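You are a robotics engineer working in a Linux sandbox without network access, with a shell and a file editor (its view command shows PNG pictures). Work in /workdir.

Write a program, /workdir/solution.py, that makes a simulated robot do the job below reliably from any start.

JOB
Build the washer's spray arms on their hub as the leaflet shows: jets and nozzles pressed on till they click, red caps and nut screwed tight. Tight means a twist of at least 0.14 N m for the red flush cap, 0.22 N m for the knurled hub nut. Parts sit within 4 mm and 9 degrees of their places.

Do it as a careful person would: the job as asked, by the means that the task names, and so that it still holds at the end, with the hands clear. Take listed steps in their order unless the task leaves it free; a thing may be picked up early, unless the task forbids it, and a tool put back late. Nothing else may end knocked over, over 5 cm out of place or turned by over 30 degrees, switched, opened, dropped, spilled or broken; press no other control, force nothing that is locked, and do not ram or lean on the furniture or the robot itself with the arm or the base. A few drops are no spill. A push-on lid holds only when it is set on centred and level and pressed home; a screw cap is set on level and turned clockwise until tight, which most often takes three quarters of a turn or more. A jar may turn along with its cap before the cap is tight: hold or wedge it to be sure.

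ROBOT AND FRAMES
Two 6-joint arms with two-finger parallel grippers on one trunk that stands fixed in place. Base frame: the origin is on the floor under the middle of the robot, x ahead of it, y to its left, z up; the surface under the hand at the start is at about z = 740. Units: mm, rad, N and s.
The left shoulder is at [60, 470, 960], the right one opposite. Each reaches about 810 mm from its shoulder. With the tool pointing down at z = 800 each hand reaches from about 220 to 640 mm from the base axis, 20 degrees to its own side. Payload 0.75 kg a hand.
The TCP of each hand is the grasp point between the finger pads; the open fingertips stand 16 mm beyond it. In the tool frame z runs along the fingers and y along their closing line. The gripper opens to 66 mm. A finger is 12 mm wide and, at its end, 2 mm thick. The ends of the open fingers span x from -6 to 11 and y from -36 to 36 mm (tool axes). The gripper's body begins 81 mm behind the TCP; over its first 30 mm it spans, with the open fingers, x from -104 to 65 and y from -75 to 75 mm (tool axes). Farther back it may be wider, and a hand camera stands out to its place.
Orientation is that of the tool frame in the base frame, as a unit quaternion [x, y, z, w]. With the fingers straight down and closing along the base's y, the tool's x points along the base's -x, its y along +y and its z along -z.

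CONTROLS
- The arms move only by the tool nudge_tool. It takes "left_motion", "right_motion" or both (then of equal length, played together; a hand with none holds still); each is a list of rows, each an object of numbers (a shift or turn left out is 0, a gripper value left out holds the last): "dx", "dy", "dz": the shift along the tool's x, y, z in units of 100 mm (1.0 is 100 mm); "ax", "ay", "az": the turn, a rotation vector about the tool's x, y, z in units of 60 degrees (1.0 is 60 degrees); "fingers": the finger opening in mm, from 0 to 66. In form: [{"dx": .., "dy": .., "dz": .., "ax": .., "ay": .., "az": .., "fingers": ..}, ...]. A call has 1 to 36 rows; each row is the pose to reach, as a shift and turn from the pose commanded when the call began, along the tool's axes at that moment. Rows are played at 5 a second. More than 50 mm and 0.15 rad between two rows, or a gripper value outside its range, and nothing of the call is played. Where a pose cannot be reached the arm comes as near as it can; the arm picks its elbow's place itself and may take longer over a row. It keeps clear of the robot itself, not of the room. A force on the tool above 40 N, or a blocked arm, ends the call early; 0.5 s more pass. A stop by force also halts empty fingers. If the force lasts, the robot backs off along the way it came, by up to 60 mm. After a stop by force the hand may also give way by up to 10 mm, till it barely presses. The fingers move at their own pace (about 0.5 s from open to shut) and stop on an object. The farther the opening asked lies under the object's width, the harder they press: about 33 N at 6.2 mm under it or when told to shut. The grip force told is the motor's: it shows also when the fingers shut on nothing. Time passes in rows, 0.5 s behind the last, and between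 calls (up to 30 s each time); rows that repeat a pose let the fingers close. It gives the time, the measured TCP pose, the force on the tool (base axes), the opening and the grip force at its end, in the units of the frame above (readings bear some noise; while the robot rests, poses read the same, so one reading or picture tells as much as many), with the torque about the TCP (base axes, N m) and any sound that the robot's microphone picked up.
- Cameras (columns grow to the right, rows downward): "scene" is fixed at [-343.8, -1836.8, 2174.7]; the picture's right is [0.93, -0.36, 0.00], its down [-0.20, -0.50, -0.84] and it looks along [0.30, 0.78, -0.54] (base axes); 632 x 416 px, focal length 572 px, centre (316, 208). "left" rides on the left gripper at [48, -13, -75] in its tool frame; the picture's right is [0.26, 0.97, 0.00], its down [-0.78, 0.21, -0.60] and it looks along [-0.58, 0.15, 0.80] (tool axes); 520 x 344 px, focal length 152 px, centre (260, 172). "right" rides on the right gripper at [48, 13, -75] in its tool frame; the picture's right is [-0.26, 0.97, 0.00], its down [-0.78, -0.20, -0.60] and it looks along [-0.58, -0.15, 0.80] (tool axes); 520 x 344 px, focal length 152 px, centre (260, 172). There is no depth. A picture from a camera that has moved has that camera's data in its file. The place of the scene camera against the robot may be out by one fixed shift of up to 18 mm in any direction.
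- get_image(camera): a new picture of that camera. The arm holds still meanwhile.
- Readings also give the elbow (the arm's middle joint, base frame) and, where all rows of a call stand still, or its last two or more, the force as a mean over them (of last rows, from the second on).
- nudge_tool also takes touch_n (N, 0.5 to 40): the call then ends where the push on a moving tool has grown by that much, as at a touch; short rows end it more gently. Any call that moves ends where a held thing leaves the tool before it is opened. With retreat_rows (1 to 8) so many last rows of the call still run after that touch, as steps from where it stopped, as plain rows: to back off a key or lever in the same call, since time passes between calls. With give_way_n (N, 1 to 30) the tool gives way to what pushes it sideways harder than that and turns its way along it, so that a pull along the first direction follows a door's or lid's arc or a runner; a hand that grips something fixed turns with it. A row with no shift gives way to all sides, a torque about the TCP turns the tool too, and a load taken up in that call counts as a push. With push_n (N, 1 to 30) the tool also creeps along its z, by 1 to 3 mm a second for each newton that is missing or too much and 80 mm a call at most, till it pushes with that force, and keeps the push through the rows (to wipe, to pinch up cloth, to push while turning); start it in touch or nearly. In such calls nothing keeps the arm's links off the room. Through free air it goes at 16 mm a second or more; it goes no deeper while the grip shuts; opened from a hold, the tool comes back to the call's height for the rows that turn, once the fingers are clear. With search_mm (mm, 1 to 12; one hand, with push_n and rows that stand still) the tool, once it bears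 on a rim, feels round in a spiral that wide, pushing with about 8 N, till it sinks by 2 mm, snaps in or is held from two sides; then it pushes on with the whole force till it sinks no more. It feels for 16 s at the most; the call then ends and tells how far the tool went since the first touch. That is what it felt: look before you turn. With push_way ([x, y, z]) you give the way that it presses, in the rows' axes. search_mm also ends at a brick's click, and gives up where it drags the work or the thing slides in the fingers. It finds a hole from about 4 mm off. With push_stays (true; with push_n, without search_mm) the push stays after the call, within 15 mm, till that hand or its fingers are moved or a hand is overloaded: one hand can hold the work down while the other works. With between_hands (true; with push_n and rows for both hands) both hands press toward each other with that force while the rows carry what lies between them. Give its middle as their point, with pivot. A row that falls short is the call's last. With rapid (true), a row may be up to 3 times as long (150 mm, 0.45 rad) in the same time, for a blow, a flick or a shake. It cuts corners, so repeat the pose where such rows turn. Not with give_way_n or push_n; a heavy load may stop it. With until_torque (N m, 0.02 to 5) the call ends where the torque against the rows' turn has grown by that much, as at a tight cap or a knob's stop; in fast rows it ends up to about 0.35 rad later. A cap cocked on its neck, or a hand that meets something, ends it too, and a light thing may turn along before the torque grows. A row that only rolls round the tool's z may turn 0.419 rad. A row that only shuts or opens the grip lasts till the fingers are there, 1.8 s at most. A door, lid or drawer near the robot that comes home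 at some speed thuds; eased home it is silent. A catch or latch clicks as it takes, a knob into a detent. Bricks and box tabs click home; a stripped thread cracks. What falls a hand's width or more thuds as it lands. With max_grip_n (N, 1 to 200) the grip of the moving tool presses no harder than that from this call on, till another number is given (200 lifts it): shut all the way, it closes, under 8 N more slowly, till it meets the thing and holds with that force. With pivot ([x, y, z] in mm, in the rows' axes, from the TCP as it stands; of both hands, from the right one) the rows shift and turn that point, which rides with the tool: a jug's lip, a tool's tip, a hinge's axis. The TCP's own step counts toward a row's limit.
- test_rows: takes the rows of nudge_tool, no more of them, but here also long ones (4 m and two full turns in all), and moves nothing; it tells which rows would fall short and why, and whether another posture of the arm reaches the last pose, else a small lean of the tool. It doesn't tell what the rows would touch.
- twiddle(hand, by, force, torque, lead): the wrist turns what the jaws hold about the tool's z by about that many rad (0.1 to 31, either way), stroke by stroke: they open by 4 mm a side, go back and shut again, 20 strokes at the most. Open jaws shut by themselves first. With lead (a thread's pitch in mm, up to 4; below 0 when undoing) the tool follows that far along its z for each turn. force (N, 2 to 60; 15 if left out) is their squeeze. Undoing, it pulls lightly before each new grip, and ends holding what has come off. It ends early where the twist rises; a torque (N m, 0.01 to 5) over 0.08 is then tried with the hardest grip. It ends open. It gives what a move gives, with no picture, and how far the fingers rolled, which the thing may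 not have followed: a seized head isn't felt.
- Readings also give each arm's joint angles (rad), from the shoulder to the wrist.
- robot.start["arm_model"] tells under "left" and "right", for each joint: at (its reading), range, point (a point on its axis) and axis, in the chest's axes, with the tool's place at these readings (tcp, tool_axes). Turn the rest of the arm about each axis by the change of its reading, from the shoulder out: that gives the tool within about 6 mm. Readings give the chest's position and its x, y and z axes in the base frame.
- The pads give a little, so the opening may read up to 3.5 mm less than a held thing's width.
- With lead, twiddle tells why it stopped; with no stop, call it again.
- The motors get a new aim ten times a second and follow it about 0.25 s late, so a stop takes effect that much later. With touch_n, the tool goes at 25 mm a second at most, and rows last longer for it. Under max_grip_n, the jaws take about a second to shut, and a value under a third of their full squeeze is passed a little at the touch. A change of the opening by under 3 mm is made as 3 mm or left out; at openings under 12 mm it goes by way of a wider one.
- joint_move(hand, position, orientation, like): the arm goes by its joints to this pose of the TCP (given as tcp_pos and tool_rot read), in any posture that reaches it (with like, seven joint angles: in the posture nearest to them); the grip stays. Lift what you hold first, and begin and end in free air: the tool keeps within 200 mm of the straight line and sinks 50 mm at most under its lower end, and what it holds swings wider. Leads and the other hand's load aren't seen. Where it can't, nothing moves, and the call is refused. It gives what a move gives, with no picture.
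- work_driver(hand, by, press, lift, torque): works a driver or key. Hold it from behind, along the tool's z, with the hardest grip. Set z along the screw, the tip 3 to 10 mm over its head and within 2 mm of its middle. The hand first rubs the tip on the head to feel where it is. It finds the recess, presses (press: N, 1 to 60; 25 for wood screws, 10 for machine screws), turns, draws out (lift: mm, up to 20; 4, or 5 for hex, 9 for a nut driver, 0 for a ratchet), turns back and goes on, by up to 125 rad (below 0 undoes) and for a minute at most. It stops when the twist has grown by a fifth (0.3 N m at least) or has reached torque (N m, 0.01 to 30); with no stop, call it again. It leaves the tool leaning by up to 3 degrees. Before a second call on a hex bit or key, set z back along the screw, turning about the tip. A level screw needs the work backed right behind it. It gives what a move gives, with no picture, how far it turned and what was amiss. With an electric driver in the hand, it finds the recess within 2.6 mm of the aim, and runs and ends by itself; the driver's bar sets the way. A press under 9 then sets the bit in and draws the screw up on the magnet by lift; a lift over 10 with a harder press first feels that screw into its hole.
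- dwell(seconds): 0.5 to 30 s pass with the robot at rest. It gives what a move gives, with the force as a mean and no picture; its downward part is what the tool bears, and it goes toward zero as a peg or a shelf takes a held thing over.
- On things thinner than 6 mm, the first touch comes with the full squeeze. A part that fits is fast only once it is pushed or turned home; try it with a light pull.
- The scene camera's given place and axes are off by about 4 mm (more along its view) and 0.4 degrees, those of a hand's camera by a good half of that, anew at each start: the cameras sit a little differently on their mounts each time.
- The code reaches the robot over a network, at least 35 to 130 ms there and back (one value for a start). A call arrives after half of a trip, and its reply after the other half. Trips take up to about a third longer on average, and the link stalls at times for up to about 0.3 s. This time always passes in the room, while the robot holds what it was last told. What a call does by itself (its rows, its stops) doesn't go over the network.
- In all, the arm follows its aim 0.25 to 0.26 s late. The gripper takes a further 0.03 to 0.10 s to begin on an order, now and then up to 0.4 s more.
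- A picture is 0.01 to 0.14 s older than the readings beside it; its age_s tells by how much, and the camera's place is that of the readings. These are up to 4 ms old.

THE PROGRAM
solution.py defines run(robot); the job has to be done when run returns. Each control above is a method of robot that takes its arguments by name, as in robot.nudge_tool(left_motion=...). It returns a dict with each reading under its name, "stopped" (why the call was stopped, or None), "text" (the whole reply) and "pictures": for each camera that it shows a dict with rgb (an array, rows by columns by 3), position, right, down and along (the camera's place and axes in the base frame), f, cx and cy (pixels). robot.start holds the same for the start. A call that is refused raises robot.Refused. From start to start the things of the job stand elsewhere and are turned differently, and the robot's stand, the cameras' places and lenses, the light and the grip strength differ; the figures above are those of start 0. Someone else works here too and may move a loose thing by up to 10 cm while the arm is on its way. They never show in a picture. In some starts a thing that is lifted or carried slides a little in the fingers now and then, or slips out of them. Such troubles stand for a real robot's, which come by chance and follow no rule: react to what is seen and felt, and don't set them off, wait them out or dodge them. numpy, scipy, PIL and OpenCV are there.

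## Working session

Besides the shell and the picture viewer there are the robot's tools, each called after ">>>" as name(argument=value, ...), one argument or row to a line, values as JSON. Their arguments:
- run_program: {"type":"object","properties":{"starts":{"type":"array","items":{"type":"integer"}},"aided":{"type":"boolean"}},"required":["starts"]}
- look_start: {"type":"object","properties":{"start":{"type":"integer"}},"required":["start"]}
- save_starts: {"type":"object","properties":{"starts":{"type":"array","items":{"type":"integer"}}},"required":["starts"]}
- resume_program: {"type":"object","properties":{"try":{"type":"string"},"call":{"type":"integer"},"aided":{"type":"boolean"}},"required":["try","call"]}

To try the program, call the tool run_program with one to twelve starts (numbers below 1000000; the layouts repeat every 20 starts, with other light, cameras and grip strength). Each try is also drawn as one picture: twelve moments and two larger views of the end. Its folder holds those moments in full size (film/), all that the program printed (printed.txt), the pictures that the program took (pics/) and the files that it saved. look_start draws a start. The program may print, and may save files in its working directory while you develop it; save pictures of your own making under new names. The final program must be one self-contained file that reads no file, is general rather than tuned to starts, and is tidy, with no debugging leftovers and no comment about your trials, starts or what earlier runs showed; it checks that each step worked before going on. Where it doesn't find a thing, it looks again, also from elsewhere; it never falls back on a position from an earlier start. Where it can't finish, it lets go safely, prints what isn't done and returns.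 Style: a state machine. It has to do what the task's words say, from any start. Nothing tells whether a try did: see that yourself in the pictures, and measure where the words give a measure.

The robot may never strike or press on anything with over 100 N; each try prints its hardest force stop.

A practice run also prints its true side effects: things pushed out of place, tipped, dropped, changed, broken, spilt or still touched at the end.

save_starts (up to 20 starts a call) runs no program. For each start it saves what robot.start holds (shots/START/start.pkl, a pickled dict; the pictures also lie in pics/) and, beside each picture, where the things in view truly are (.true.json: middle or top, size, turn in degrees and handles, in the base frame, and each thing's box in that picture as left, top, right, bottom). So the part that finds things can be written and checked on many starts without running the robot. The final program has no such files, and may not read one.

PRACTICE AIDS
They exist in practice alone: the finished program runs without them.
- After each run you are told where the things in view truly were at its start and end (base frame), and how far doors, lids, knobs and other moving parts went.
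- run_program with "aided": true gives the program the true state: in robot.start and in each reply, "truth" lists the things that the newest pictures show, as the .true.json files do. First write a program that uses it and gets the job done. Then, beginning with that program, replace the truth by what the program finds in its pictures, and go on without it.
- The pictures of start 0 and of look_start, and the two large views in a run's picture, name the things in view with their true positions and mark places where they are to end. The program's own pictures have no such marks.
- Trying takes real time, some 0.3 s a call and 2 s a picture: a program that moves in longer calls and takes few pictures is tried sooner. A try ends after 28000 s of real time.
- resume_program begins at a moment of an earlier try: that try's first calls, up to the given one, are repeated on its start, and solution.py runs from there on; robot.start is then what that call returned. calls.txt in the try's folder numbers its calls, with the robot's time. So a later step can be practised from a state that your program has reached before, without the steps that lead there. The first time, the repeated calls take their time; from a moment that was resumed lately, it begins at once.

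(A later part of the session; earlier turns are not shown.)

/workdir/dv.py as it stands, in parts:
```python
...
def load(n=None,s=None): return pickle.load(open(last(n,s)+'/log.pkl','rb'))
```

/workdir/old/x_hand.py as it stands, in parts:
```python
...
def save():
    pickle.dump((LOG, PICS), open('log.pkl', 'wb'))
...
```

>>> run_program(
  starts=[119,120,121,122,123,124,125,126,127,128,134,135],
)

```text
start 119: the program ran to its end; ended at 1940 s after 1162 calls; force stops 0; side effects: none; picture: runs/062_start119/film.png
truly, at the start (base frame, mm): grey wash arm middle [447.0, 299.0, 756.0], turned 0.0 degrees; black rinse arm middle [470.0, -167.0, 752.0], turned -8.0 degrees; green spacer middle [466.0, 160.0, 753.0], turned -161.0 degrees; white thrust ring middle [556.0, -37.0, 744.0], turned 47.0 degrees; white thrust ring middle [590.0, 117.0, 744.0], turned 122.0 degrees; blue jet middle [435.0, 513.0, 749.0], turned 134.0 degrees; blue jet middle [289.0, 367.0, 749.0], turned -56.0 degrees; blue jet middle [451.0, 381.0, 749.0], turned 57.0 degrees; red flush cap middle [319.0, 240.0, 748.0], turned -96.0 degrees; red flush cap middle [275.0, 454.0, 748.0], turned -170.0 degrees; yellow nozzle middle [334.0, -298.0, 748.0], turned 68.0 degrees; yellow nozzle middle [272.0, -52.0, 748.0], turned -42.0 degrees; yellow nozzle middle [268.0, -242.0, 748.0], turned 53.0 degrees; yellow nozzle middle [352.0, -83.0, 748.0], turned -140.0 degrees; yellow nozzle middle [548.0, -249.0, 748.0], turned 84.0 degrees; yellow nozzle middle [344.0, -47.0, 748.0], turned -83.0 degrees
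truly, at the end (base frame, mm): grey wash arm middle [420.0, 50.0, 795.0], turned -90.0 degrees; black rinse arm middle [420.0, 50.0, 841.0], turned -180.0 degrees; green spacer middle [420.0, 50.0, 816.0], turned -67.0 degrees; white thrust ring middle [421.0, 50.0, 849.0], turned 18.0 degrees; blue jet middle [420.0, 100.0, 812.0], turned 66.0 degrees; blue jet middle [421.0, 145.0, 812.0], turned -73.0 degrees; blue jet middle [420.0, 0.0, 812.0], turned -29.0 degrees; blue jet middle [420.0, -45.0, 812.0], turned 106.0 degrees; red flush cap middle [421.0, 203.0, 811.0], turned -91.0 degrees; red flush cap middle [420.0, -103.0, 811.0], turned -125.0 degrees; yellow nozzle middle [470.0, 50.0, 853.0], turned 39.0 degrees; yellow nozzle middle [550.0, 50.0, 854.0], turned -115.0 degrees; yellow nozzle middle [370.0, 50.0, 854.0], turned 125.0 degrees; yellow nozzle middle [510.0, 50.0, 853.0], turned -118.0 degrees; knurled hub nut middle [420.0, 50.0, 862.0], turned 166.0 degrees; red clip middle [350.0, -565.0, 752.0], turned -90.0 degrees
yellow nozzle: it did not click
The spray arms are built.

start 120: the program ran to its end; ended at 1993 s after 1242 calls; force stops 0; side effects: none; picture: runs/062_start120/film.png
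truly, at the start (base frame, mm): grey wash arm middle [501.0, 338.0, 756.0], turned 1.0 degrees; black rinse arm middle [430.0, -178.0, 752.0], turned 0.0 degrees; green spacer middle [437.0, -242.0, 753.0], turned -52.0 degrees; white thrust ring middle [555.0, 261.0, 744.0], turned 20.0 degrees; white thrust ring middle [629.0, 213.0, 744.0], turned 131.0 degrees; blue jet middle [384.0, 593.0, 749.0], turned 18.0 degrees; blue jet middle [502.0, 415.0, 749.0], turned 17.0 degrees; blue jet middle [695.0, 467.0, 749.0], turned -66.0 degrees; blue jet middle [389.0, 462.0, 749.0], turned -26.0 degrees; red flush cap middle [331.0, 469.0, 748.0], turned -65.0 degrees; red flush cap middle [604.0, 433.0, 748.0], turned -29.0 degrees; yellow nozzle middle [425.0, -128.0, 748.0], turned 18.0 degrees; yellow nozzle middle [321.0, -24.0, 748.0], turned 177.0 degrees; yellow nozzle middle [549.0, -225.0, 748.0], turned -10.0 degrees; yellow nozzle middle [323.0, 143.0, 748.0], turned 46.0 degrees; yellow nozzle middle [372.0, 149.0, 748.0], turned -154.0 degrees
truly, at the end (base frame, mm): grey wash arm middle [470.0, 101.0, 795.0], turned -90.0 degrees; black rinse arm middle [470.0, 101.0, 841.0], turned 180.0 degrees; green spacer middle [470.0, 101.0, 816.0], turned -50.0 degrees; white thrust ring middle [471.0, 100.0, 849.0], turned 107.0 degrees; blue jet middle [470.0, 151.0, 812.0], turned -70.0 degrees; blue jet middle [470.0, 51.0, 812.0], turned -67.0 degrees; blue jet middle [470.0, 6.0, 812.0], turned -116.0 degrees; blue jet middle [471.0, 196.0, 812.0], turned -72.0 degrees; red flush cap middle [469.0, -52.0, 811.0], turned -36.0 degrees; red flush cap middle [471.0, 254.0, 811.0], turned -54.0 degrees; yellow nozzle middle [600.0, 100.0, 854.0],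 turned 169.0 degrees; yellow nozzle middle [420.0, 101.0, 854.0], turned -11.0 degrees; yellow nozzle middle [520.0, 100.0, 853.0], turned 73.0 degrees; yellow nozzle middle [560.0, 100.0, 854.0], turned -113.0 degrees; knurled hub nut middle [470.0, 100.0, 862.0], turned 83.0 degrees; red clip middle [400.0, -515.0, 752.0], turned -90.0 degrees
green spacer: the green spacer is not where it was
The spray arms are built.

start 121: the program ran to its end; ended at 2282 s after 1351 calls; force stops 0; side effects: none; picture: runs/062_start121/film.png
truly, at the start (base frame, mm): grey wash arm middle [437.0, 306.0, 756.0], turned -1.0 degrees; black rinse arm middle [460.0, -231.0, 752.0], turned -14.0 degrees; green spacer middle [306.0, -10.0, 753.0], turned 120.0 degrees; white thrust ring middle [601.0, -19.0, 744.0], turned -166.0 degrees; white thrust ring middle [269.0, 162.0, 744.0], turned 145.0 degrees; blue jet middle [365.0, 196.0, 749.0], turned -1.0 degrees; blue jet middle [360.0, 399.0, 749.0], turned -67.0 degrees; blue jet middle [302.0, 429.0, 749.0], turned 138.0 degrees; red flush cap middle [603.0, 376.0, 748.0], turned -114.0 degrees; red flush cap middle [407.0, 506.0, 748.0], turned -67.0 degrees; yellow nozzle middle [285.0, -174.0, 748.0], turned -11.0 degrees; yellow nozzle middle [404.0, -343.0, 748.0], turned 163.0 degrees; yellow nozzle middle [290.0, -429.0, 748.0], turned 55.0 degrees; yellow nozzle middle [631.0, -134.0, 748.0], turned 4.0 degrees; yellow nozzle middle [437.0, 146.0, 748.0], turned 141.0 degrees; yellow nozzle middle [511.0, 45.0, 748.0], turned -99.0 degrees
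truly, at the end (base frame, mm): grey wash arm middle [420.0, 50.0, 795.0], turned -90.0 degrees; black rinse arm middle [420.0, 50.0, 841.0], turned 180.0 degrees; green spacer middle [421.0, 50.0, 816.0], turned 121.0 degrees; white thrust ring middle [421.0, 50.0, 849.0], turned 143.0 degrees; blue jet middle [420.0, 0.0, 812.0], turned -155.0 degrees; blue jet middle [420.0, -45.0, 812.0], turned -63.0 degrees; blue jet middle [421.0, 100.0, 812.0], turned -117.0 degrees; blue jet middle [421.0, 145.0, 812.0], turned 105.0 degrees; red flush cap middle [420.0, -103.0, 811.0], turned -130.0 degrees; red flush cap middle [421.0, 203.0, 811.0], turned -108.0 degrees; yellow nozzle middle [470.0, 50.0, 853.0], turned 21.0 degrees; yellow nozzle middle [550.0, 50.0, 853.0], turned -154.0 degrees; yellow nozzle middle [370.0, 50.0, 853.0], turned 76.0 degrees; yellow nozzle middle [510.0, 50.0, 853.0], turned 27.0 degrees; knurled hub nut middle [420.0, 50.0, 862.0], turned 9.0 degrees; red clip middle [350.0, -565.0, 752.0], turned -90.0 degrees
rinse arm: the fingers shut to 21 mm
rinse arm: stopped in row 5 (left hand): the held thing left the tool
yellow nozzle: it stood on the rim
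yellow nozzle: it did not click
yellow nozzle: it did not click
yellow nozzle: it did not click
The spray arms are built.

start 122: the program ran to its end; ended at 2140 s after 1328 calls; force stops 0; side effects: none; picture: runs/062_start122/film.png
truly, at the start (base frame, mm): grey wash arm middle [462.0, 221.0, 756.0], turned 5.0 degrees; black rinse arm middle [443.0, -259.0, 752.0], turned -14.0 degrees; green spacer middle [385.0, 142.0, 753.0], turned 96.0 degrees; white thrust ring middle [464.0, 398.0, 744.0], turned 47.0 degrees; white thrust ring middle [616.0, 135.0, 744.0], turned 77.0 degrees; blue jet middle [474.0, -172.0, 749.0], turned 102.0 degrees; blue jet middle [389.0, 362.0, 749.0], turned -146.0 degrees; blue jet middle [436.0, 298.0, 749.0], turned -53.0 degrees; blue jet middle [411.0, 55.0, 749.0], turned 126.0 degrees; red flush cap middle [528.0, 77.0, 748.0], turned -147.0 degrees; red flush cap middle [547.0, 345.0, 748.0], turned -171.0 degrees; yellow nozzle middle [311.0, -390.0, 748.0], turned -65.0 degrees; yellow nozzle middle [361.0, -37.0, 748.0], turned -99.0 degrees; yellow nozzle middle [355.0, -100.0, 748.0], turned 34.0 degrees; yellow nozzle middle [386.0, -154.0, 748.0], turned 43.0 degrees; knurled hub nut middle [365.0, -365.0, 748.0], turned -17.0 degrees
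truly, at the end (base frame, mm): grey wash arm middle [470.0, -50.0, 795.0], turned -90.0 degrees; black rinse arm middle [470.0, -50.0, 841.0], turned 1.0 degrees; green spacer middle [470.0, -50.0, 816.0], turned 95.0 degrees; white thrust ring middle [469.0, -50.0, 849.0], turned 50.0 degrees; blue jet middle [470.0, 0.0, 812.0], turned 158.0 degrees; blue jet middle [470.0, -145.0, 812.0], turned 144.0 degrees; blue jet middle [470.0, 45.0, 812.0], turned -74.0 degrees; blue jet middle [470.0, -100.0, 812.0], turned 142.0 degrees; red flush cap middle [470.0, 103.0, 811.0], turned -148.0 degrees; red flush cap middle [470.0, -203.0, 811.0], turned 110.0 degrees; yellow nozzle middle [420.0, -50.0, 853.0], turned -106.0 degrees; yellow nozzle middle [520.0, -49.0, 854.0], turned -3.0 degrees; red clip middle [400.0, -665.0, 752.0], turned -90.0 degrees; blue stacking post middle [470.0, -670.0, 775.0], turned -90.0 degrees; green divider middle [465.0, -736.0, 776.0], turned 0.0 degrees; blue tray middle [460.0, 720.0, 755.0], turned -90.0 degrees
white ring: the white ring is not where it was
The spray arms are built.

start 123: the program ran to its end; ended at 2098 s after 1276 calls; force stops 0; side effects: none; picture: runs/062_start123/film.png
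truly, at the start (base frame, mm): grey wash arm middle [531.0, 258.0, 756.0], turned -6.0 degrees; black rinse arm middle [456.0, -233.0, 752.0], turned 178.0 degrees; green spacer middle [400.0, -137.0, 753.0], turned -148.0 degrees; white thrust ring middle [659.0, -64.0, 744.0], turned 34.0 degrees; white thrust ring middle [448.0, 141.0, 744.0], turned 172.0 degrees; blue jet middle [610.0, 113.0, 749.0], turned 3.0 degrees; blue jet middle [541.0, 112.0, 749.0], turned 164.0 degrees; blue jet middle [552.0, 54.0, 749.0], turned 141.0 degrees; blue jet middle [412.0, 371.0, 749.0], turned 19.0 degrees; red flush cap middle [609.0, 41.0, 748.0], turned -111.0 degrees; red flush cap middle [322.0, 263.0, 748.0], turned 34.0 degrees; yellow nozzle middle [455.0, -289.0, 748.0], turned -41.0 degrees; yellow nozzle middle [450.0, -334.0, 748.0], turned -159.0 degrees; yellow nozzle middle [641.0, -405.0, 748.0], turned -75.0 degrees; yellow nozzle middle [331.0, -397.0, 748.0], turned 35.0 degrees; yellow nozzle middle [526.0, -166.0, 748.0], turned 116.0 degrees
truly, at the end (base frame, mm): grey wash arm middle [470.0, 0.0, 795.0], turned -90.0 degrees; black rinse arm middle [470.0, 0.0, 841.0], turned -180.0 degrees; green spacer middle [470.0, 0.0, 816.0], turned -103.0 degrees; white thrust ring middle [469.0, 0.0, 849.0], turned 5.0 degrees; blue jet middle [469.0, -95.0, 812.0], turned -6.0 degrees; blue jet middle [471.0, 95.0, 812.0], turned 126.0 degrees; blue jet middle [471.0, 50.0, 812.0], turned 75.0 degrees; blue jet middle [470.0, -50.0, 812.0], turned -61.0 degrees; red flush cap middle [469.0, -153.0, 811.0], turned 167.0 degrees; red flush cap middle [471.0, 153.0, 811.0], turned 36.0 degrees; yellow nozzle middle [560.0, 0.0, 853.0], turned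 -25.0 degrees; yellow nozzle middle [600.0, 0.0, 853.0], turned -113.0 degrees; yellow nozzle middle [520.0, 0.0, 853.0], turned -80.0 degrees; yellow nozzle middle [380.0, 0.0, 853.0], turned 15.0 degrees; yellow nozzle middle [340.0, 0.0, 853.0], turned 157.0 degrees; yellow nozzle middle [420.0, 0.0, 853.0], turned 79.0 degrees
blue jet: the blue jet is not where it was
The spray arms are built.

start 124: the program ran to its end; ended at 2039 s after 1289 calls; force stops 0; side effects: none; picture: runs/062_start124/film.png
truly, at the start (base frame, mm): grey wash arm middle [470.0, 245.0, 756.0], turned 0.0 degrees; black rinse arm middle [480.0, -429.0, 752.0], turned -40.0 degrees; green spacer middle [478.0, -155.0, 753.0], turned 122.0 degrees; white thrust ring middle [358.0, -108.0, 744.0], turned -175.0 degrees; white thrust ring middle [277.0, 149.0, 744.0], turned 38.0 degrees; blue jet middle [367.0, 19.0, 749.0], turned -7.0 degrees; blue jet middle [423.0, 184.0, 749.0], turned -112.0 degrees; blue jet middle [359.0, -45.0, 749.0], turned 82.0 degrees; red flush cap middle [371.0, 402.0, 748.0], turned -99.0 degrees; red flush cap middle [628.0, 359.0, 748.0], turned -120.0 degrees; yellow nozzle middle [514.0, -233.0, 748.0], turned -41.0 degrees; yellow nozzle middle [372.0, -239.0, 748.0], turned -57.0 degrees; yellow nozzle middle [553.0, -264.0, 748.0], turned 104.0 degrees; knurled hub nut middle [477.0, 106.0, 748.0], turned 164.0 degrees
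truly, at the end (base frame, mm): grey wash arm middle [470.0, 0.0, 795.0], turned -90.0 degrees; black rinse arm middle [470.0, 0.0, 841.0], turned 0.0 degrees; green spacer middle [470.0, -1.0, 816.0], turned 108.0 degrees; white thrust ring middle [471.0, 0.0, 849.0], turned 49.0 degrees; blue jet middle [470.0, -50.0, 812.0], turned -6.0 degrees; blue jet middle [470.0, -95.0, 812.0], turned -171.0 degrees; blue jet middle [470.0, 95.0, 812.0], turned 178.0 degrees; blue jet middle [470.0, 50.0, 812.0], turned 96.0 degrees; red flush cap middle [470.0, 153.0, 811.0], turned -123.0 degrees; red flush cap middle [470.0, -153.0, 811.0], turned 169.0 degrees; yellow nozzle middle [420.0, 0.0, 853.0], turned -16.0 degrees; yellow nozzle middle [600.0, -1.0, 853.0], turned -25.0 degrees; yellow nozzle middle [520.0, 0.0, 854.0], turned 137.0 degrees; yellow nozzle middle [560.0, -1.0, 853.0], turned 21.0 degrees; knurled hub nut middle [470.0, 0.0, 862.0], turned 84.0 degrees; red clip middle [400.0, -615.0, 752.0], turned -90.0 degrees
wash arm: it does not go on
blue jet: it stood on the rim
yellow nozzle: it stood on the rim
The spray arms are built.

start 125: the program ran to its end; ended at 1991 s after 1250 calls; force stops 0; side effects: none; picture: runs/062_start125/film.png
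truly, at the start (base frame, mm): grey wash arm middle [490.0, 195.0, 756.0], turned 0.0 degrees; black rinse arm middle [466.0, -279.0, 752.0], turned -1.0 degrees; green spacer middle [573.0, -32.0, 753.0], turned -82.0 degrees; white thrust ring middle [362.0, -36.0, 744.0], turned -151.0 degrees; white thrust ring middle [409.0, 343.0, 744.0], turned 110.0 degrees; blue jet middle [375.0, 76.0, 749.0], turned 155.0 degrees; blue jet middle [622.0, 390.0, 749.0], turned 130.0 degrees; blue jet middle [331.0, 307.0, 749.0], turned 96.0 degrees; blue jet middle [304.0, 61.0, 749.0], turned -26.0 degrees; red flush cap middle [360.0, 29.0, 748.0], turned -79.0 degrees; red flush cap middle [587.0, 297.0, 748.0], turned -148.0 degrees; yellow nozzle middle [654.0, -52.0, 748.0], turned -88.0 degrees; yellow nozzle middle [514.0, -388.0, 748.0], turned 106.0 degrees; yellow nozzle middle [557.0, -137.0, 748.0], turned -61.0 degrees; yellow nozzle middle [332.0, -341.0, 748.0], turned -55.0 degrees; yellow nozzle middle [614.0, -396.0, 748.0], turned -127.0 degrees
truly, at the end (base frame, mm): grey wash arm middle [470.0, -50.0, 795.0], turned -90.0 degrees; black rinse arm middle [470.0, -50.0, 841.0], turned 0.0 degrees; green spacer middle [470.0, -50.0, 816.0], turned -64.0 degrees; white thrust ring middle [469.0, -50.0, 849.0], turned 138.0 degrees; blue jet middle [471.0, 45.0, 812.0], turned 160.0 degrees; blue jet middle [470.0, 0.0, 812.0], turned 90.0 degrees; blue jet middle [470.0, -145.0, 812.0], turned 35.0 degrees; blue jet middle [470.0, -100.0, 812.0], turned -34.0 degrees; red flush cap middle [470.0, -203.0, 811.0], turned -102.0 degrees; red flush cap middle [471.0, 103.0, 811.0], turned -172.0 degrees; yellow nozzle middle [380.0, -50.0, 853.0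], turned -71.0 degrees; yellow nozzle middle [520.0, -49.0, 853.0], turned 168.0 degrees; yellow nozzle middle [560.0, -49.0, 854.0], turned -101.0 degrees; yellow nozzle middle [420.0, -50.0, 853.0], turned -27.0 degrees; yellow nozzle middle [600.0, -49.0, 853.0], turned -72.0 degrees; yellow nozzle middle [340.0, -50.0, 853.0], turned -103.0 degrees
white ring: the white ring is not where it was
yellow nozzle: it did not click
The spray arms are built.

start 126: the program ran to its end; ended at 2243 s after 1401 calls; force stops 0; side effects: none; picture: runs/062_start126/film.png
truly, at the start (base frame, mm): grey wash arm middle [520.0, 195.0, 756.0], turned 0.0 degrees; black rinse arm middle [454.0, -433.0, 752.0], turned 74.0 degrees; green spacer middle [540.0, 95.0, 753.0], turned -23.0 degrees; white thrust ring middle [634.0, -93.0, 744.0], turned -130.0 degrees; white thrust ring middle [376.0, 57.0, 744.0], turned 114.0 degrees; blue jet middle [426.0, 348.0, 749.0], turned -169.0 degrees; blue jet middle [550.0, 257.0, 749.0], turned 124.0 degrees; blue jet middle [435.0, 104.0, 749.0], turned -48.0 degrees; blue jet middle [482.0, 299.0, 749.0], turned -157.0 degrees; red flush cap middle [418.0, 272.0, 748.0], turned 114.0 degrees; red flush cap middle [587.0, 341.0, 748.0], turned -102.0 degrees; yellow nozzle middle [428.0, -94.0, 748.0], turned 102.0 degrees; yellow nozzle middle [408.0, -171.0, 748.0], turned -52.0 degrees; knurled hub nut middle [485.0, -186.0, 748.0], turned -47.0 degrees
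truly, at the end (base frame, mm): grey wash arm middle [520.0, -50.0, 795.0], turned -90.0 degrees; black rinse arm middle [520.0, -50.0, 841.0], turned 0.0 degrees; green spacer middle [520.0, -50.0, 816.0], turned -45.0 degrees; blue jet middle [521.0, -145.0, 812.0], turned 120.0 degrees; blue jet middle [520.0, 0.0, 812.0], turned 87.0 degrees; blue jet middle [521.0, -100.0, 812.0], turned -52.0 degrees; red flush cap middle [521.0, -203.0, 811.0], turned 55.0 degrees; yellow nozzle middle [470.0, -50.0, 853.0], turned 58.0 degrees; yellow nozzle middle [570.0, -50.0, 854.0], turned -156.0 degrees; yellow nozzle middle [390.0, -50.0, 854.0], turned -111.0 degrees; yellow nozzle middle [610.0, -50.0, 853.0], turned 112.0 degrees; yellow nozzle middle [430.0, -50.0, 853.0], turned -27.0 degrees; knurled hub nut middle [520.0, -50.0, 862.0], turned -118.0 degrees; red clip middle [450.0, -665.0, 752.0], turned -90.0 degrees; blue stacking post middle [520.0, -670.0, 775.0], turned -90.0 degrees; green divider middle [515.0, -736.0, 776.0], turned 0.0 degrees
white ring: it jams on the shaft
hub nut: the fingers shut to 30 mm
hub nut: stopped in row 2 (right hand): the held thing left the tool
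The spray arms are built.

start 127: the program ran to its end; ended at 1954 s after 1224 calls; force stops 0; side effects: none; picture: runs/062_start127/film.png
truly, at the start (base frame, mm): grey wash arm middle [458.0, 342.0, 756.0], turned 0.0 degrees; black rinse arm middle [613.0, -238.0, 752.0], turned 99.0 degrees; green spacer middle [501.0, -7.0, 753.0], turned 164.0 degrees; white thrust ring middle [564.0, 194.0, 744.0], turned 117.0 degrees; white thrust ring middle [595.0, 124.0, 744.0], turned -47.0 degrees; blue jet middle [463.0, 486.0, 749.0], turned 11.0 degrees; blue jet middle [382.0, 103.0, 749.0], turned -6.0 degrees; blue jet middle [368.0, 285.0, 749.0], turned -157.0 degrees; blue jet middle [417.0, 409.0, 749.0], turned 173.0 degrees; red flush cap middle [630.0, 417.0, 748.0], turned 152.0 degrees; yellow nozzle middle [292.0, 194.0, 748.0], turned 131.0 degrees; yellow nozzle middle [341.0, -81.0, 748.0], turned 174.0 degrees; yellow nozzle middle [590.0, 28.0, 748.0], turned 3.0 degrees; yellow nozzle middle [395.0, -114.0, 748.0], turned 102.0 degrees; yellow nozzle middle [399.0, -30.0, 748.0], turned 40.0 degrees; knurled hub nut middle [526.0, -166.0, 748.0], turned 20.0 degrees
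truly, at the end (base frame, mm): grey wash arm middle [470.0, 100.0, 795.0], turned -90.0 degrees; black rinse arm middle [470.0, 100.0, 841.0], turned -180.0 degrees; green spacer middle [471.0, 100.0, 816.0], turned 139.0 degrees; white thrust ring middle [469.0, 100.0, 849.0], turned 149.0 degrees; blue jet middle [470.0, 5.0, 812.0], turned 3.0 degrees; blue jet middle [470.0, 50.0, 812.0], turned -66.0 degrees; blue jet middle [470.0, 150.0, 812.0], turned 166.0 degrees; blue jet middle [471.0, 195.0, 812.0], turned 133.0 degrees; red flush cap middle [471.0, 253.0, 811.0], turned -168.0 degrees; red flush cap middle [470.0, -53.0, 811.0], turned 76.0 degrees; yellow nozzle middle [420.0, 100.0, 853.0], turned 106.0 degrees; yellow nozzle middle [560.0, 101.0, 853.0], turned -157.0 degrees; yellow nozzle middle [520.0, 101.0, 854.0], turned -23.0 degrees; yellow nozzle middle [600.0, 101.0, 854.0], turned 127.0 degrees; knurled hub nut middle [470.0, 100.0, 862.0], turned -24.0 degrees; red clip middle [400.0, -515.0, 752.0], turned -90.0 degrees
yellow nozzle: it stood on the rim
hub nut: it does not go on
The spray arms are built.

start 128: the program ran to its end; ended at 2312 s after 1379 calls; force stops 0; side effects: none; picture: runs/062_start128/film.png
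truly, at the start (base frame, mm): grey wash arm middle [557.0, 400.0, 756.0], turned -5.0 degrees; black rinse arm middle [603.0, -274.0, 752.0], turned 1.0 degrees; green spacer middle [543.0, 83.0, 753.0], turned -147.0 degrees; white thrust ring middle [595.0, 0.0, 744.0], turned -29.0 degrees; white thrust ring middle [332.0, -15.0, 744.0], turned 179.0 degrees; blue jet middle [342.0, 41.0, 749.0], turned 138.0 degrees; blue jet middle [598.0, 174.0, 749.0], turned -131.0 degrees; blue jet middle [291.0, 102.0, 749.0], turned -169.0 degrees; blue jet middle [427.0, 296.0, 749.0], turned 50.0 degrees; red flush cap middle [458.0, 75.0, 748.0], turned 103.0 degrees; red flush cap middle [508.0, 145.0, 748.0], turned -5.0 degrees; yellow nozzle middle [530.0, -168.0, 748.0], turned 88.0 degrees; yellow nozzle middle [567.0, -121.0, 748.0], turned -42.0 degrees; yellow nozzle middle [455.0, -202.0, 748.0], turned 103.0 degrees; yellow nozzle middle [312.0, -368.0, 748.0], turned -107.0 degrees; yellow nozzle middle [328.0, -231.0, 748.0], turned -89.0 degrees
truly, at the end (base frame, mm): grey wash arm middle [470.0, -50.0, 795.0], turned -90.0 degrees; black rinse arm middle [470.0, -50.0, 841.0], turned 0.0 degrees; green spacer middle [471.0, -50.0, 816.0], turned -163.0 degrees; white thrust ring middle [470.0, -49.0, 849.0], turned -155.0 degrees; blue jet middle [470.0, -100.0, 812.0], turned 129.0 degrees; blue jet middle [471.0, 0.0, 812.0], turned -155.0 degrees; blue jet middle [471.0, 45.0, 812.0], turned -156.0 degrees; blue jet middle [470.0, -145.0, 812.0], turned -15.0 degrees; red flush cap middle [471.0, 103.0, 811.0], turned 106.0 degrees; red flush cap middle [469.0, -203.0, 811.0], turned -143.0 degrees; yellow nozzle middle [380.0, -50.0,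 853.0], turned 116.0 degrees; yellow nozzle middle [560.0, -50.0, 853.0], turned -99.0 degrees; yellow nozzle middle [340.0, -50.0, 853.0], turned 165.0 degrees; yellow nozzle middle [520.0, -49.0, 854.0], turned -123.0 degrees; yellow nozzle middle [600.0, -50.0, 854.0], turned -36.0 degrees; knurled hub nut middle [470.0, -50.0, 862.0], turned -101.0 degrees
wash arm: it is not seen sitting home
red cap: the fingers shut to 0 mm
green spacer: the green spacer is not where it was
The spray arms are built.

start 134: the program ran to its end; ended at 2042 s after 1274 calls; force stops 0; side effects: none; picture: runs/062_start134/film.png
truly, at the start (base frame, mm): grey wash arm middle [485.0, 249.0, 756.0], turned -1.0 degrees; black rinse arm middle [487.0, -233.0, 752.0], turned 10.0 degrees; green spacer middle [575.0, -1.0, 753.0], turned 55.0 degrees; white thrust ring middle [418.0, 177.0, 744.0], turned 90.0 degrees; white thrust ring middle [601.0, -137.0, 744.0], turned 93.0 degrees; blue jet middle [581.0, 168.0, 749.0], turned 113.0 degrees; blue jet middle [381.0, 350.0, 749.0], turned -33.0 degrees; blue jet middle [537.0, 134.0, 749.0], turned -2.0 degrees; blue jet middle [570.0, 320.0, 749.0], turned -11.0 degrees; red flush cap middle [335.0, 47.0, 748.0], turned 176.0 degrees; red flush cap middle [621.0, 337.0, 748.0], turned 153.0 degrees; yellow nozzle middle [298.0, -323.0, 748.0], turned 66.0 degrees; yellow nozzle middle [489.0, -363.0, 748.0], turned -18.0 degrees; yellow nozzle middle [571.0, -50.0, 748.0], turned 95.0 degrees; yellow nozzle middle [531.0, -87.0, 748.0], turned 123.0 degrees; yellow nozzle middle [629.0, -33.0, 748.0], turned -175.0 degrees
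truly, at the end (base frame, mm): grey wash arm middle [470.0, 0.0, 795.0], turned -90.0 degrees; black rinse arm middle [470.0, 0.0, 841.0], turned 0.0 degrees; white thrust ring middle [469.0, 1.0, 849.0], turned 66.0 degrees; blue jet middle [470.0, -50.0, 812.0], turned 64.0 degrees; blue jet middle [470.0, 95.0, 812.0], turned -57.0 degrees; blue jet middle [471.0, -95.0, 812.0], turned 57.0 degrees; blue jet middle [470.0, 50.0, 812.0], turned -40.0 degrees; red flush cap middle [470.0, 153.0, 811.0], turned -166.0 degrees; red flush cap middle [471.0, -153.0, 811.0], turned 85.0 degrees; yellow nozzle middle [420.0, 0.0, 853.0], turned 31.0 degrees; yellow nozzle middle [600.0, 0.0, 854.0], turned 18.0 degrees; yellow nozzle middle [380.0, 0.0, 854.0], turned 80.0 degrees; yellow nozzle middle [520.0, 0.0, 854.0], turned 47.0 degrees; yellow nozzle middle [340.0, 0.0, 853.0], turned 147.0 degrees; yellow nozzle middle [560.0, 0.0, 853.0], turned 24.0 degrees; knurled hub nut middle [470.0, 0.0, 862.0], turned -11.0 degrees
The spray arms are built.

start 135: the program ran to its end; ended at 2619 s after 1547 calls; force stops 0; side effects: none; picture: runs/062_start135/film.png
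truly, at the start (base frame, mm): grey wash arm middle [520.0, 245.0, 756.0], turned 0.0 degrees; black rinse arm middle [360.0, -339.0, 752.0], turned -84.0 degrees; green spacer middle [507.0, -337.0, 753.0], turned 144.0 degrees; white thrust ring middle [433.0, 63.0, 744.0], turned -113.0 degrees; white thrust ring middle [432.0, 336.0, 744.0], turned 114.0 degrees; blue jet middle [515.0, 184.0, 749.0], turned -25.0 degrees; blue jet middle [531.0, 331.0, 749.0], turned -62.0 degrees; blue jet middle [363.0, 156.0, 749.0], turned -142.0 degrees; red flush cap middle [472.0, 440.0, 748.0], turned 81.0 degrees; red flush cap middle [536.0, 100.0, 748.0], turned 150.0 degrees; yellow nozzle middle [388.0, -154.0, 748.0], turned 83.0 degrees; yellow nozzle middle [400.0, -41.0, 748.0], turned 13.0 degrees; yellow nozzle middle [515.0, -228.0, 748.0], turned 124.0 degrees; yellow nozzle middle [515.0, -178.0, 748.0], turned -23.0 degrees; yellow nozzle middle [513.0, -139.0, 748.0], turned 120.0 degrees; knurled hub nut middle [618.0, -297.0, 748.0], turned -27.0 degrees
truly, at the end (base frame, mm): grey wash arm middle [520.0, 0.0, 795.0], turned -90.0 degrees; black rinse arm middle [520.0, 0.0, 841.0], turned 180.0 degrees; green spacer middle [520.0, -1.0, 816.0], turned -149.0 degrees; white thrust ring middle [520.0, 0.0, 849.0], turned 75.0 degrees; blue jet middle [521.0, 50.0, 812.0], turned 38.0 degrees; blue jet middle [520.0, -50.0, 812.0], turned -37.0 degrees; blue jet middle [521.0, 95.0, 812.0], turned -82.0 degrees; blue jet middle [519.0, -95.0, 812.0], turned -166.0 degrees; red flush cap middle [519.0, -153.0, 811.0], turned 1.0 degrees; red flush cap middle [522.0, 153.0, 811.0], turned 178.0 degrees; yellow nozzle middle [570.0, 0.0, 853.0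], turned 105.0 degrees; yellow nozzle middle [470.0, 0.0, 854.0], turned 127.0 degrees; yellow nozzle middle [610.0, 0.0, 854.0], turned -16.0 degrees; yellow nozzle middle [650.0, 0.0, 854.0], turned 122.0 degrees; knurled hub nut middle [520.0, 0.0, 862.0], turned -9.0 degrees; red clip middle [450.0, -615.0, 752.0], turned -90.0 degrees
wash arm: the red cap is not where it was
wash arm: it meets something above its seat
wash arm: it jams on the shaft
rinse arm: stopped in row 9 (right hand): the held thing left the tool
rinse arm: stopped in row 14 (right hand): the held thing left the tool
rinse arm: the fingers shut to 0 mm
yellow nozzle: it stood on the rim
yellow nozzle: the yellow nozzle is not where it was
yellow nozzle: it did not click
yellow nozzle: the yellow nozzle is not where it was
The spray arms are built.
```

```bash
cd /workdir && python3 - <<'EOF'
from PIL import Image, ImageDraw
import glob,json,numpy as np
hub={119:(420,50),120:(470,100),121:(420,50),122:(470,-50),123:(470,0),124:(470,0),125:(470,-50),126:(520,-50),127:(470,100),128:(470,-50),134:(470,0),135:(520,0)}
for part,(tag,sel) in enumerate((('a',list(hub)[:6]),('b',list(hub)[6:]))):
    im=Image.new('RGB',(1560,6*260))
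    for r,s in enumerate(sel):
        fs=sorted(glob.glob(f'runs/062_start{s}/pics/*.json'),key=lambda f:int(f.split('/')[-1].split('_')[0]))
        for c,f in enumerate([fs[-4],fs[-3],fs[-2],fs[-1]]):
            j=json.load(open(f)); d=np.r_[hub[s],840]-j['position']; z=d@j['along']
            u,v=j['cx']+j['f']*(d@j['right'])/z,j['cy']+j['f']*(d@j['down'])/z
            w=min(130,max(75,j['f']*130/z)); u=np.clip(u,w,520-w); v=np.clip(v,w*2/3,344-w*2/3)
            t=Image.open(f[:-4]+'png').crop((int(u-w),int(v-w*2/3),int(u+w),int(v+w*2/3))).resize((390,260),Image.LANCZOS)
            ImageDraw.Draw(t).text((4,4),f'{s} {f.split("/")[-1][:-5]}',fill=(255,0,255)); im.paste(t,(390*c,260*r))
    im.save(f'/tmp/end_{tag}.png')
EOF
cmp solution.py runs/062_start135/solution.py && echo same
```

```text
same
```

View /tmp/end_a.png

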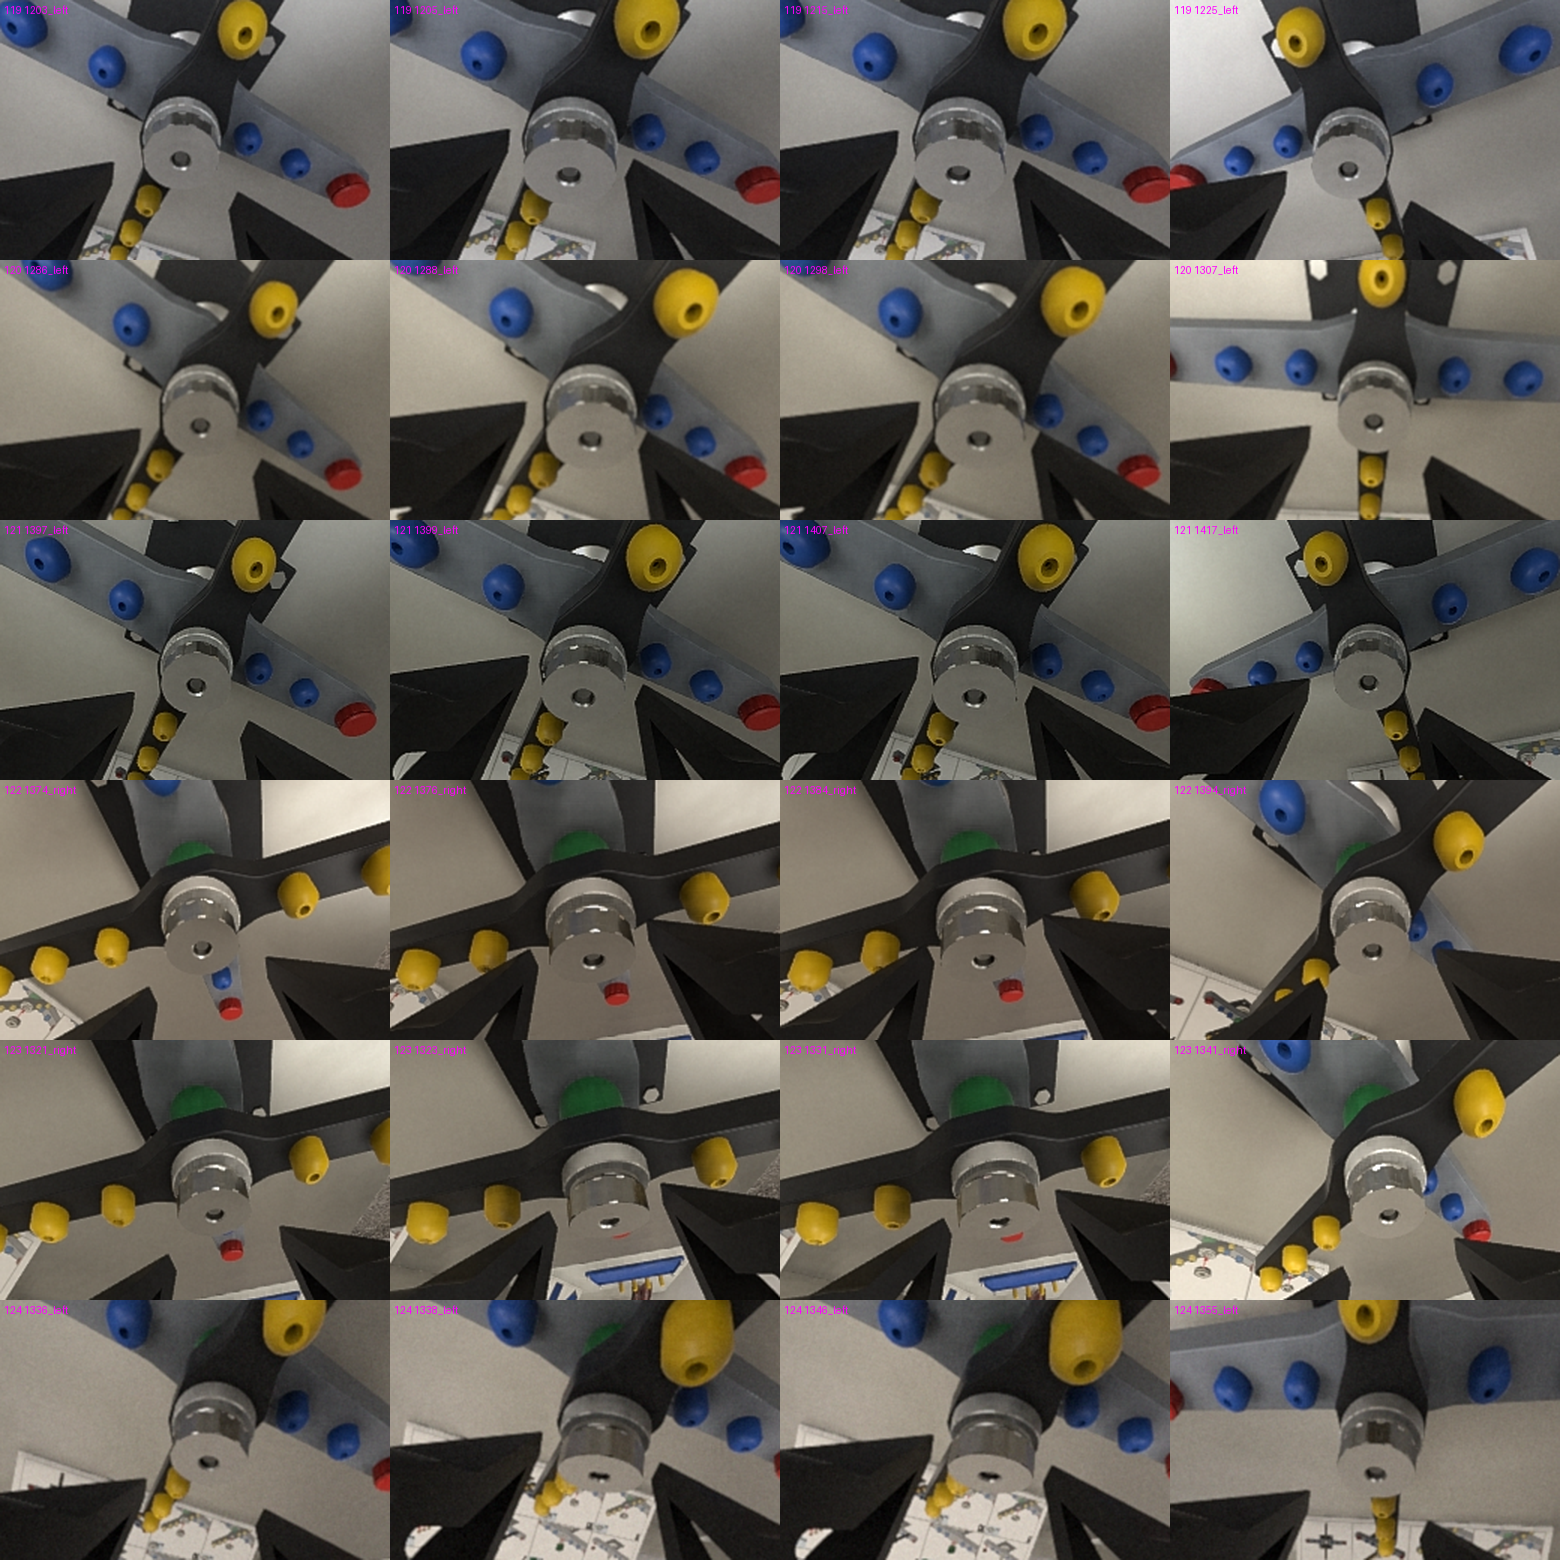

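View /tmp/end_b.png

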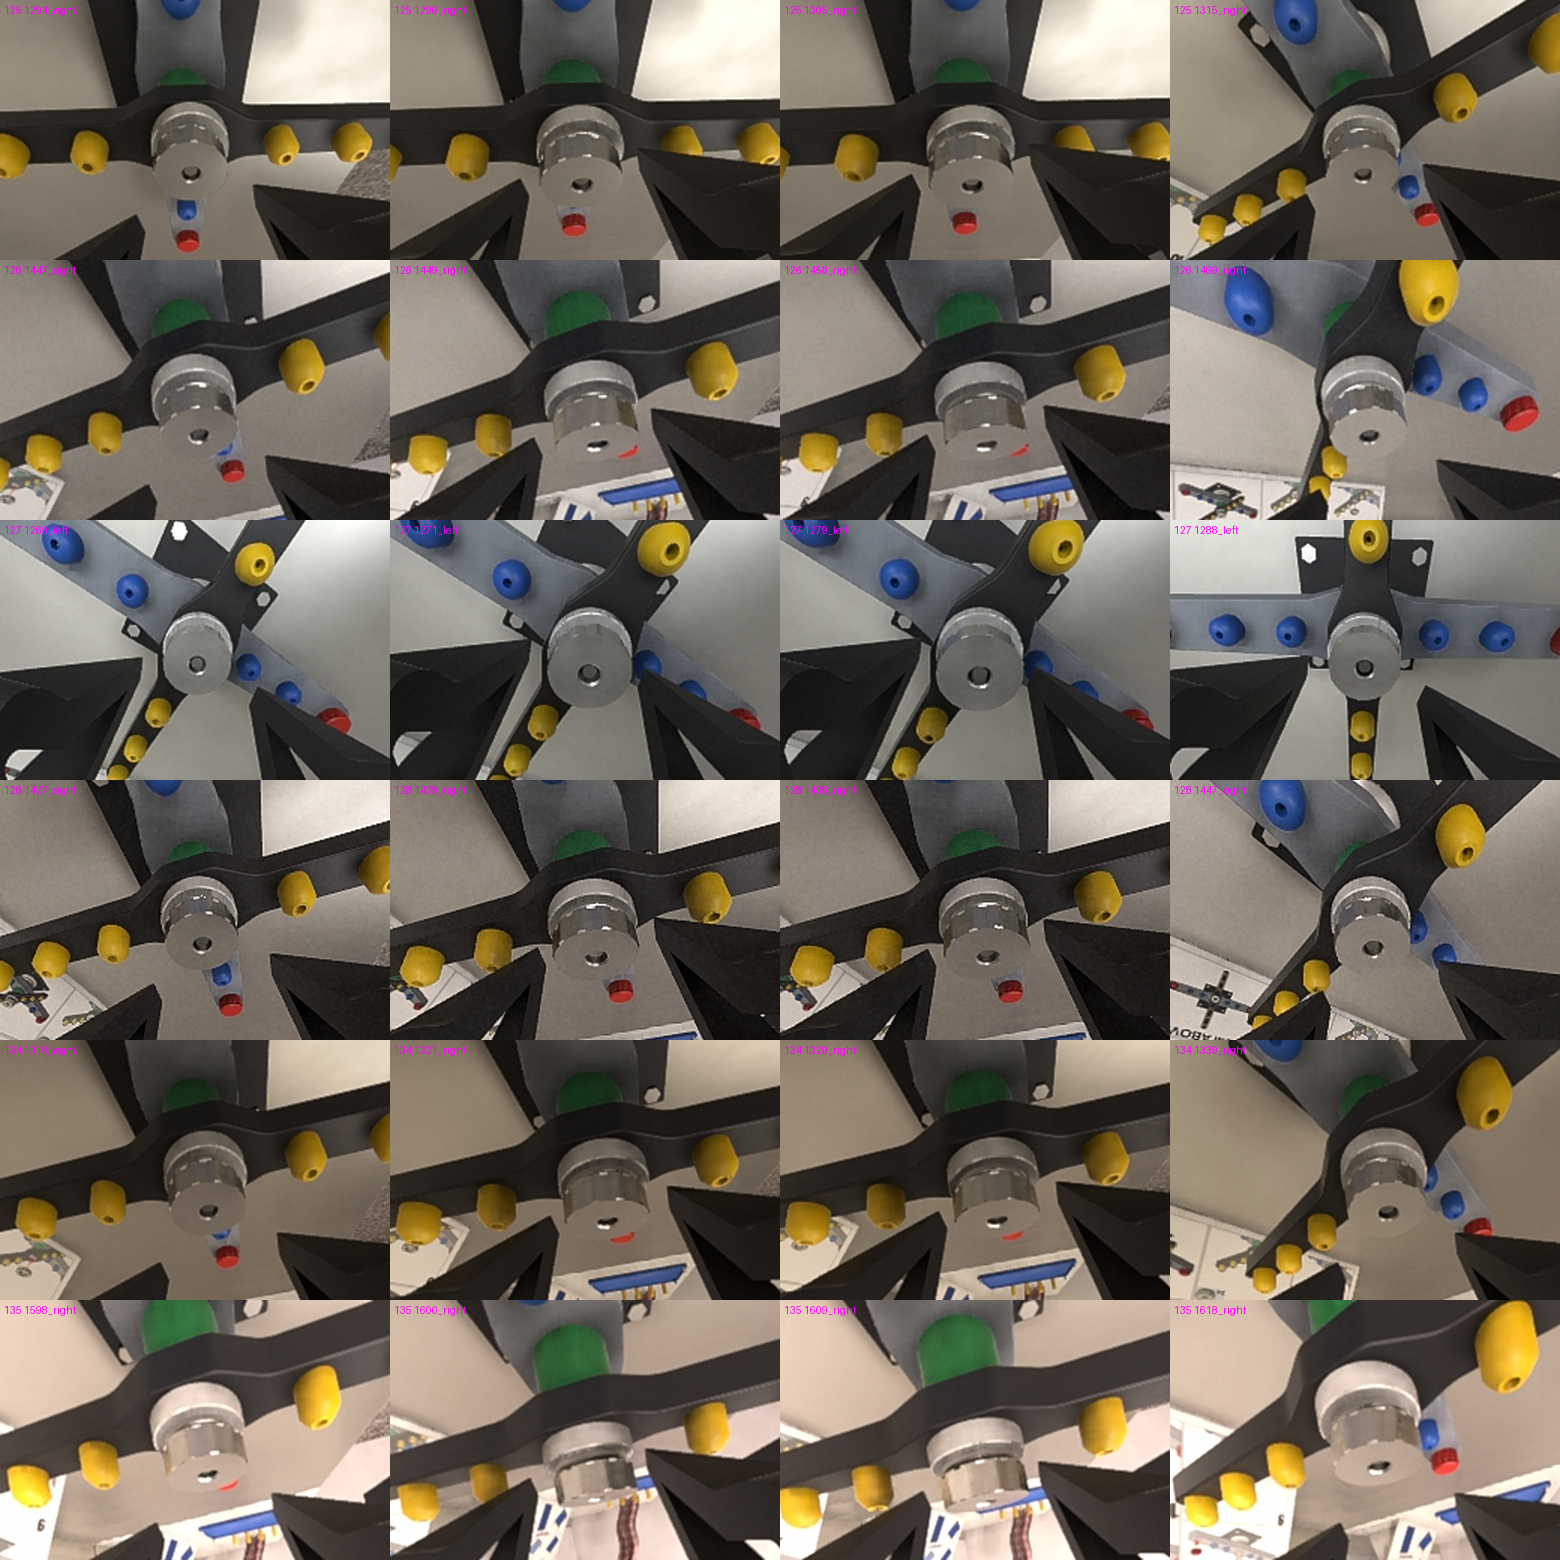

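```bash
cd /workdir && python3 - <<'EOF'
from PIL import Image, ImageDraw
import glob,json,numpy as np
hub={119:(420,50),120:(470,100),121:(420,50),122:(470,-50),123:(470,0),124:(470,0),125:(470,-50),126:(520,-50),127:(470,100),128:(470,-50),134:(470,0),135:(520,0)}
im=Image.new('RGB',(1560,4*344))
for r,s in enumerate(hub):
    fs=sorted(glob.glob(f'runs/062_start{s}/pics/*.json'),key=lambda f:int(f.split('/')[-1].split('_')[0]))[-14:]
    pts=np.array([(hub[s][0]+x,hub[s][1],854) for x in(130,90,50,-50,-90,-130)]+[(hub[s][0],hub[s][1]+y,812) for y in(153,-153)])
    def score(f):
        j=json.load(open(f)); d=pts-j['position']; z=d@j['along']
        u,v=j['cx']+j['f']*(d@j['right'])/z,j['cy']+j['f']*(d@j['down'])/z
        return ((z>0)&(u>10)&(u<510)&(v>8)&((v<135)|(abs(u-265)<45)&(v<300))).dot([1,1,1,2,2,2,1,1])
    f=max(fs[::-1],key=score); t=Image.open(f[:-4]+'png'); ImageDraw.Draw(t).text((4,4),f'{s} {f.split("/")[-1][:-5]}',fill=(255,0,255)); im.paste(t,(520*(r%3),344*(r//3)))
im.save('/tmp/end_c.png')
EOF
grep -c "left the tool" runs/062_*/printed.txt
```

```text
runs/062_start119/printed.txt:0
runs/062_start120/printed.txt:0
runs/062_start121/printed.txt:1
runs/062_start122/printed.txt:0
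runs/062_start123/printed.txt:0
runs/062_start124/printed.txt:0
runs/062_start125/printed.txt:0
runs/062_start126/printed.txt:1
runs/062_start127/printed.txt:0
runs/062_start128/printed.txt:0
runs/062_start134/printed.txt:0
runs/062_start135/printed.txt:2
```

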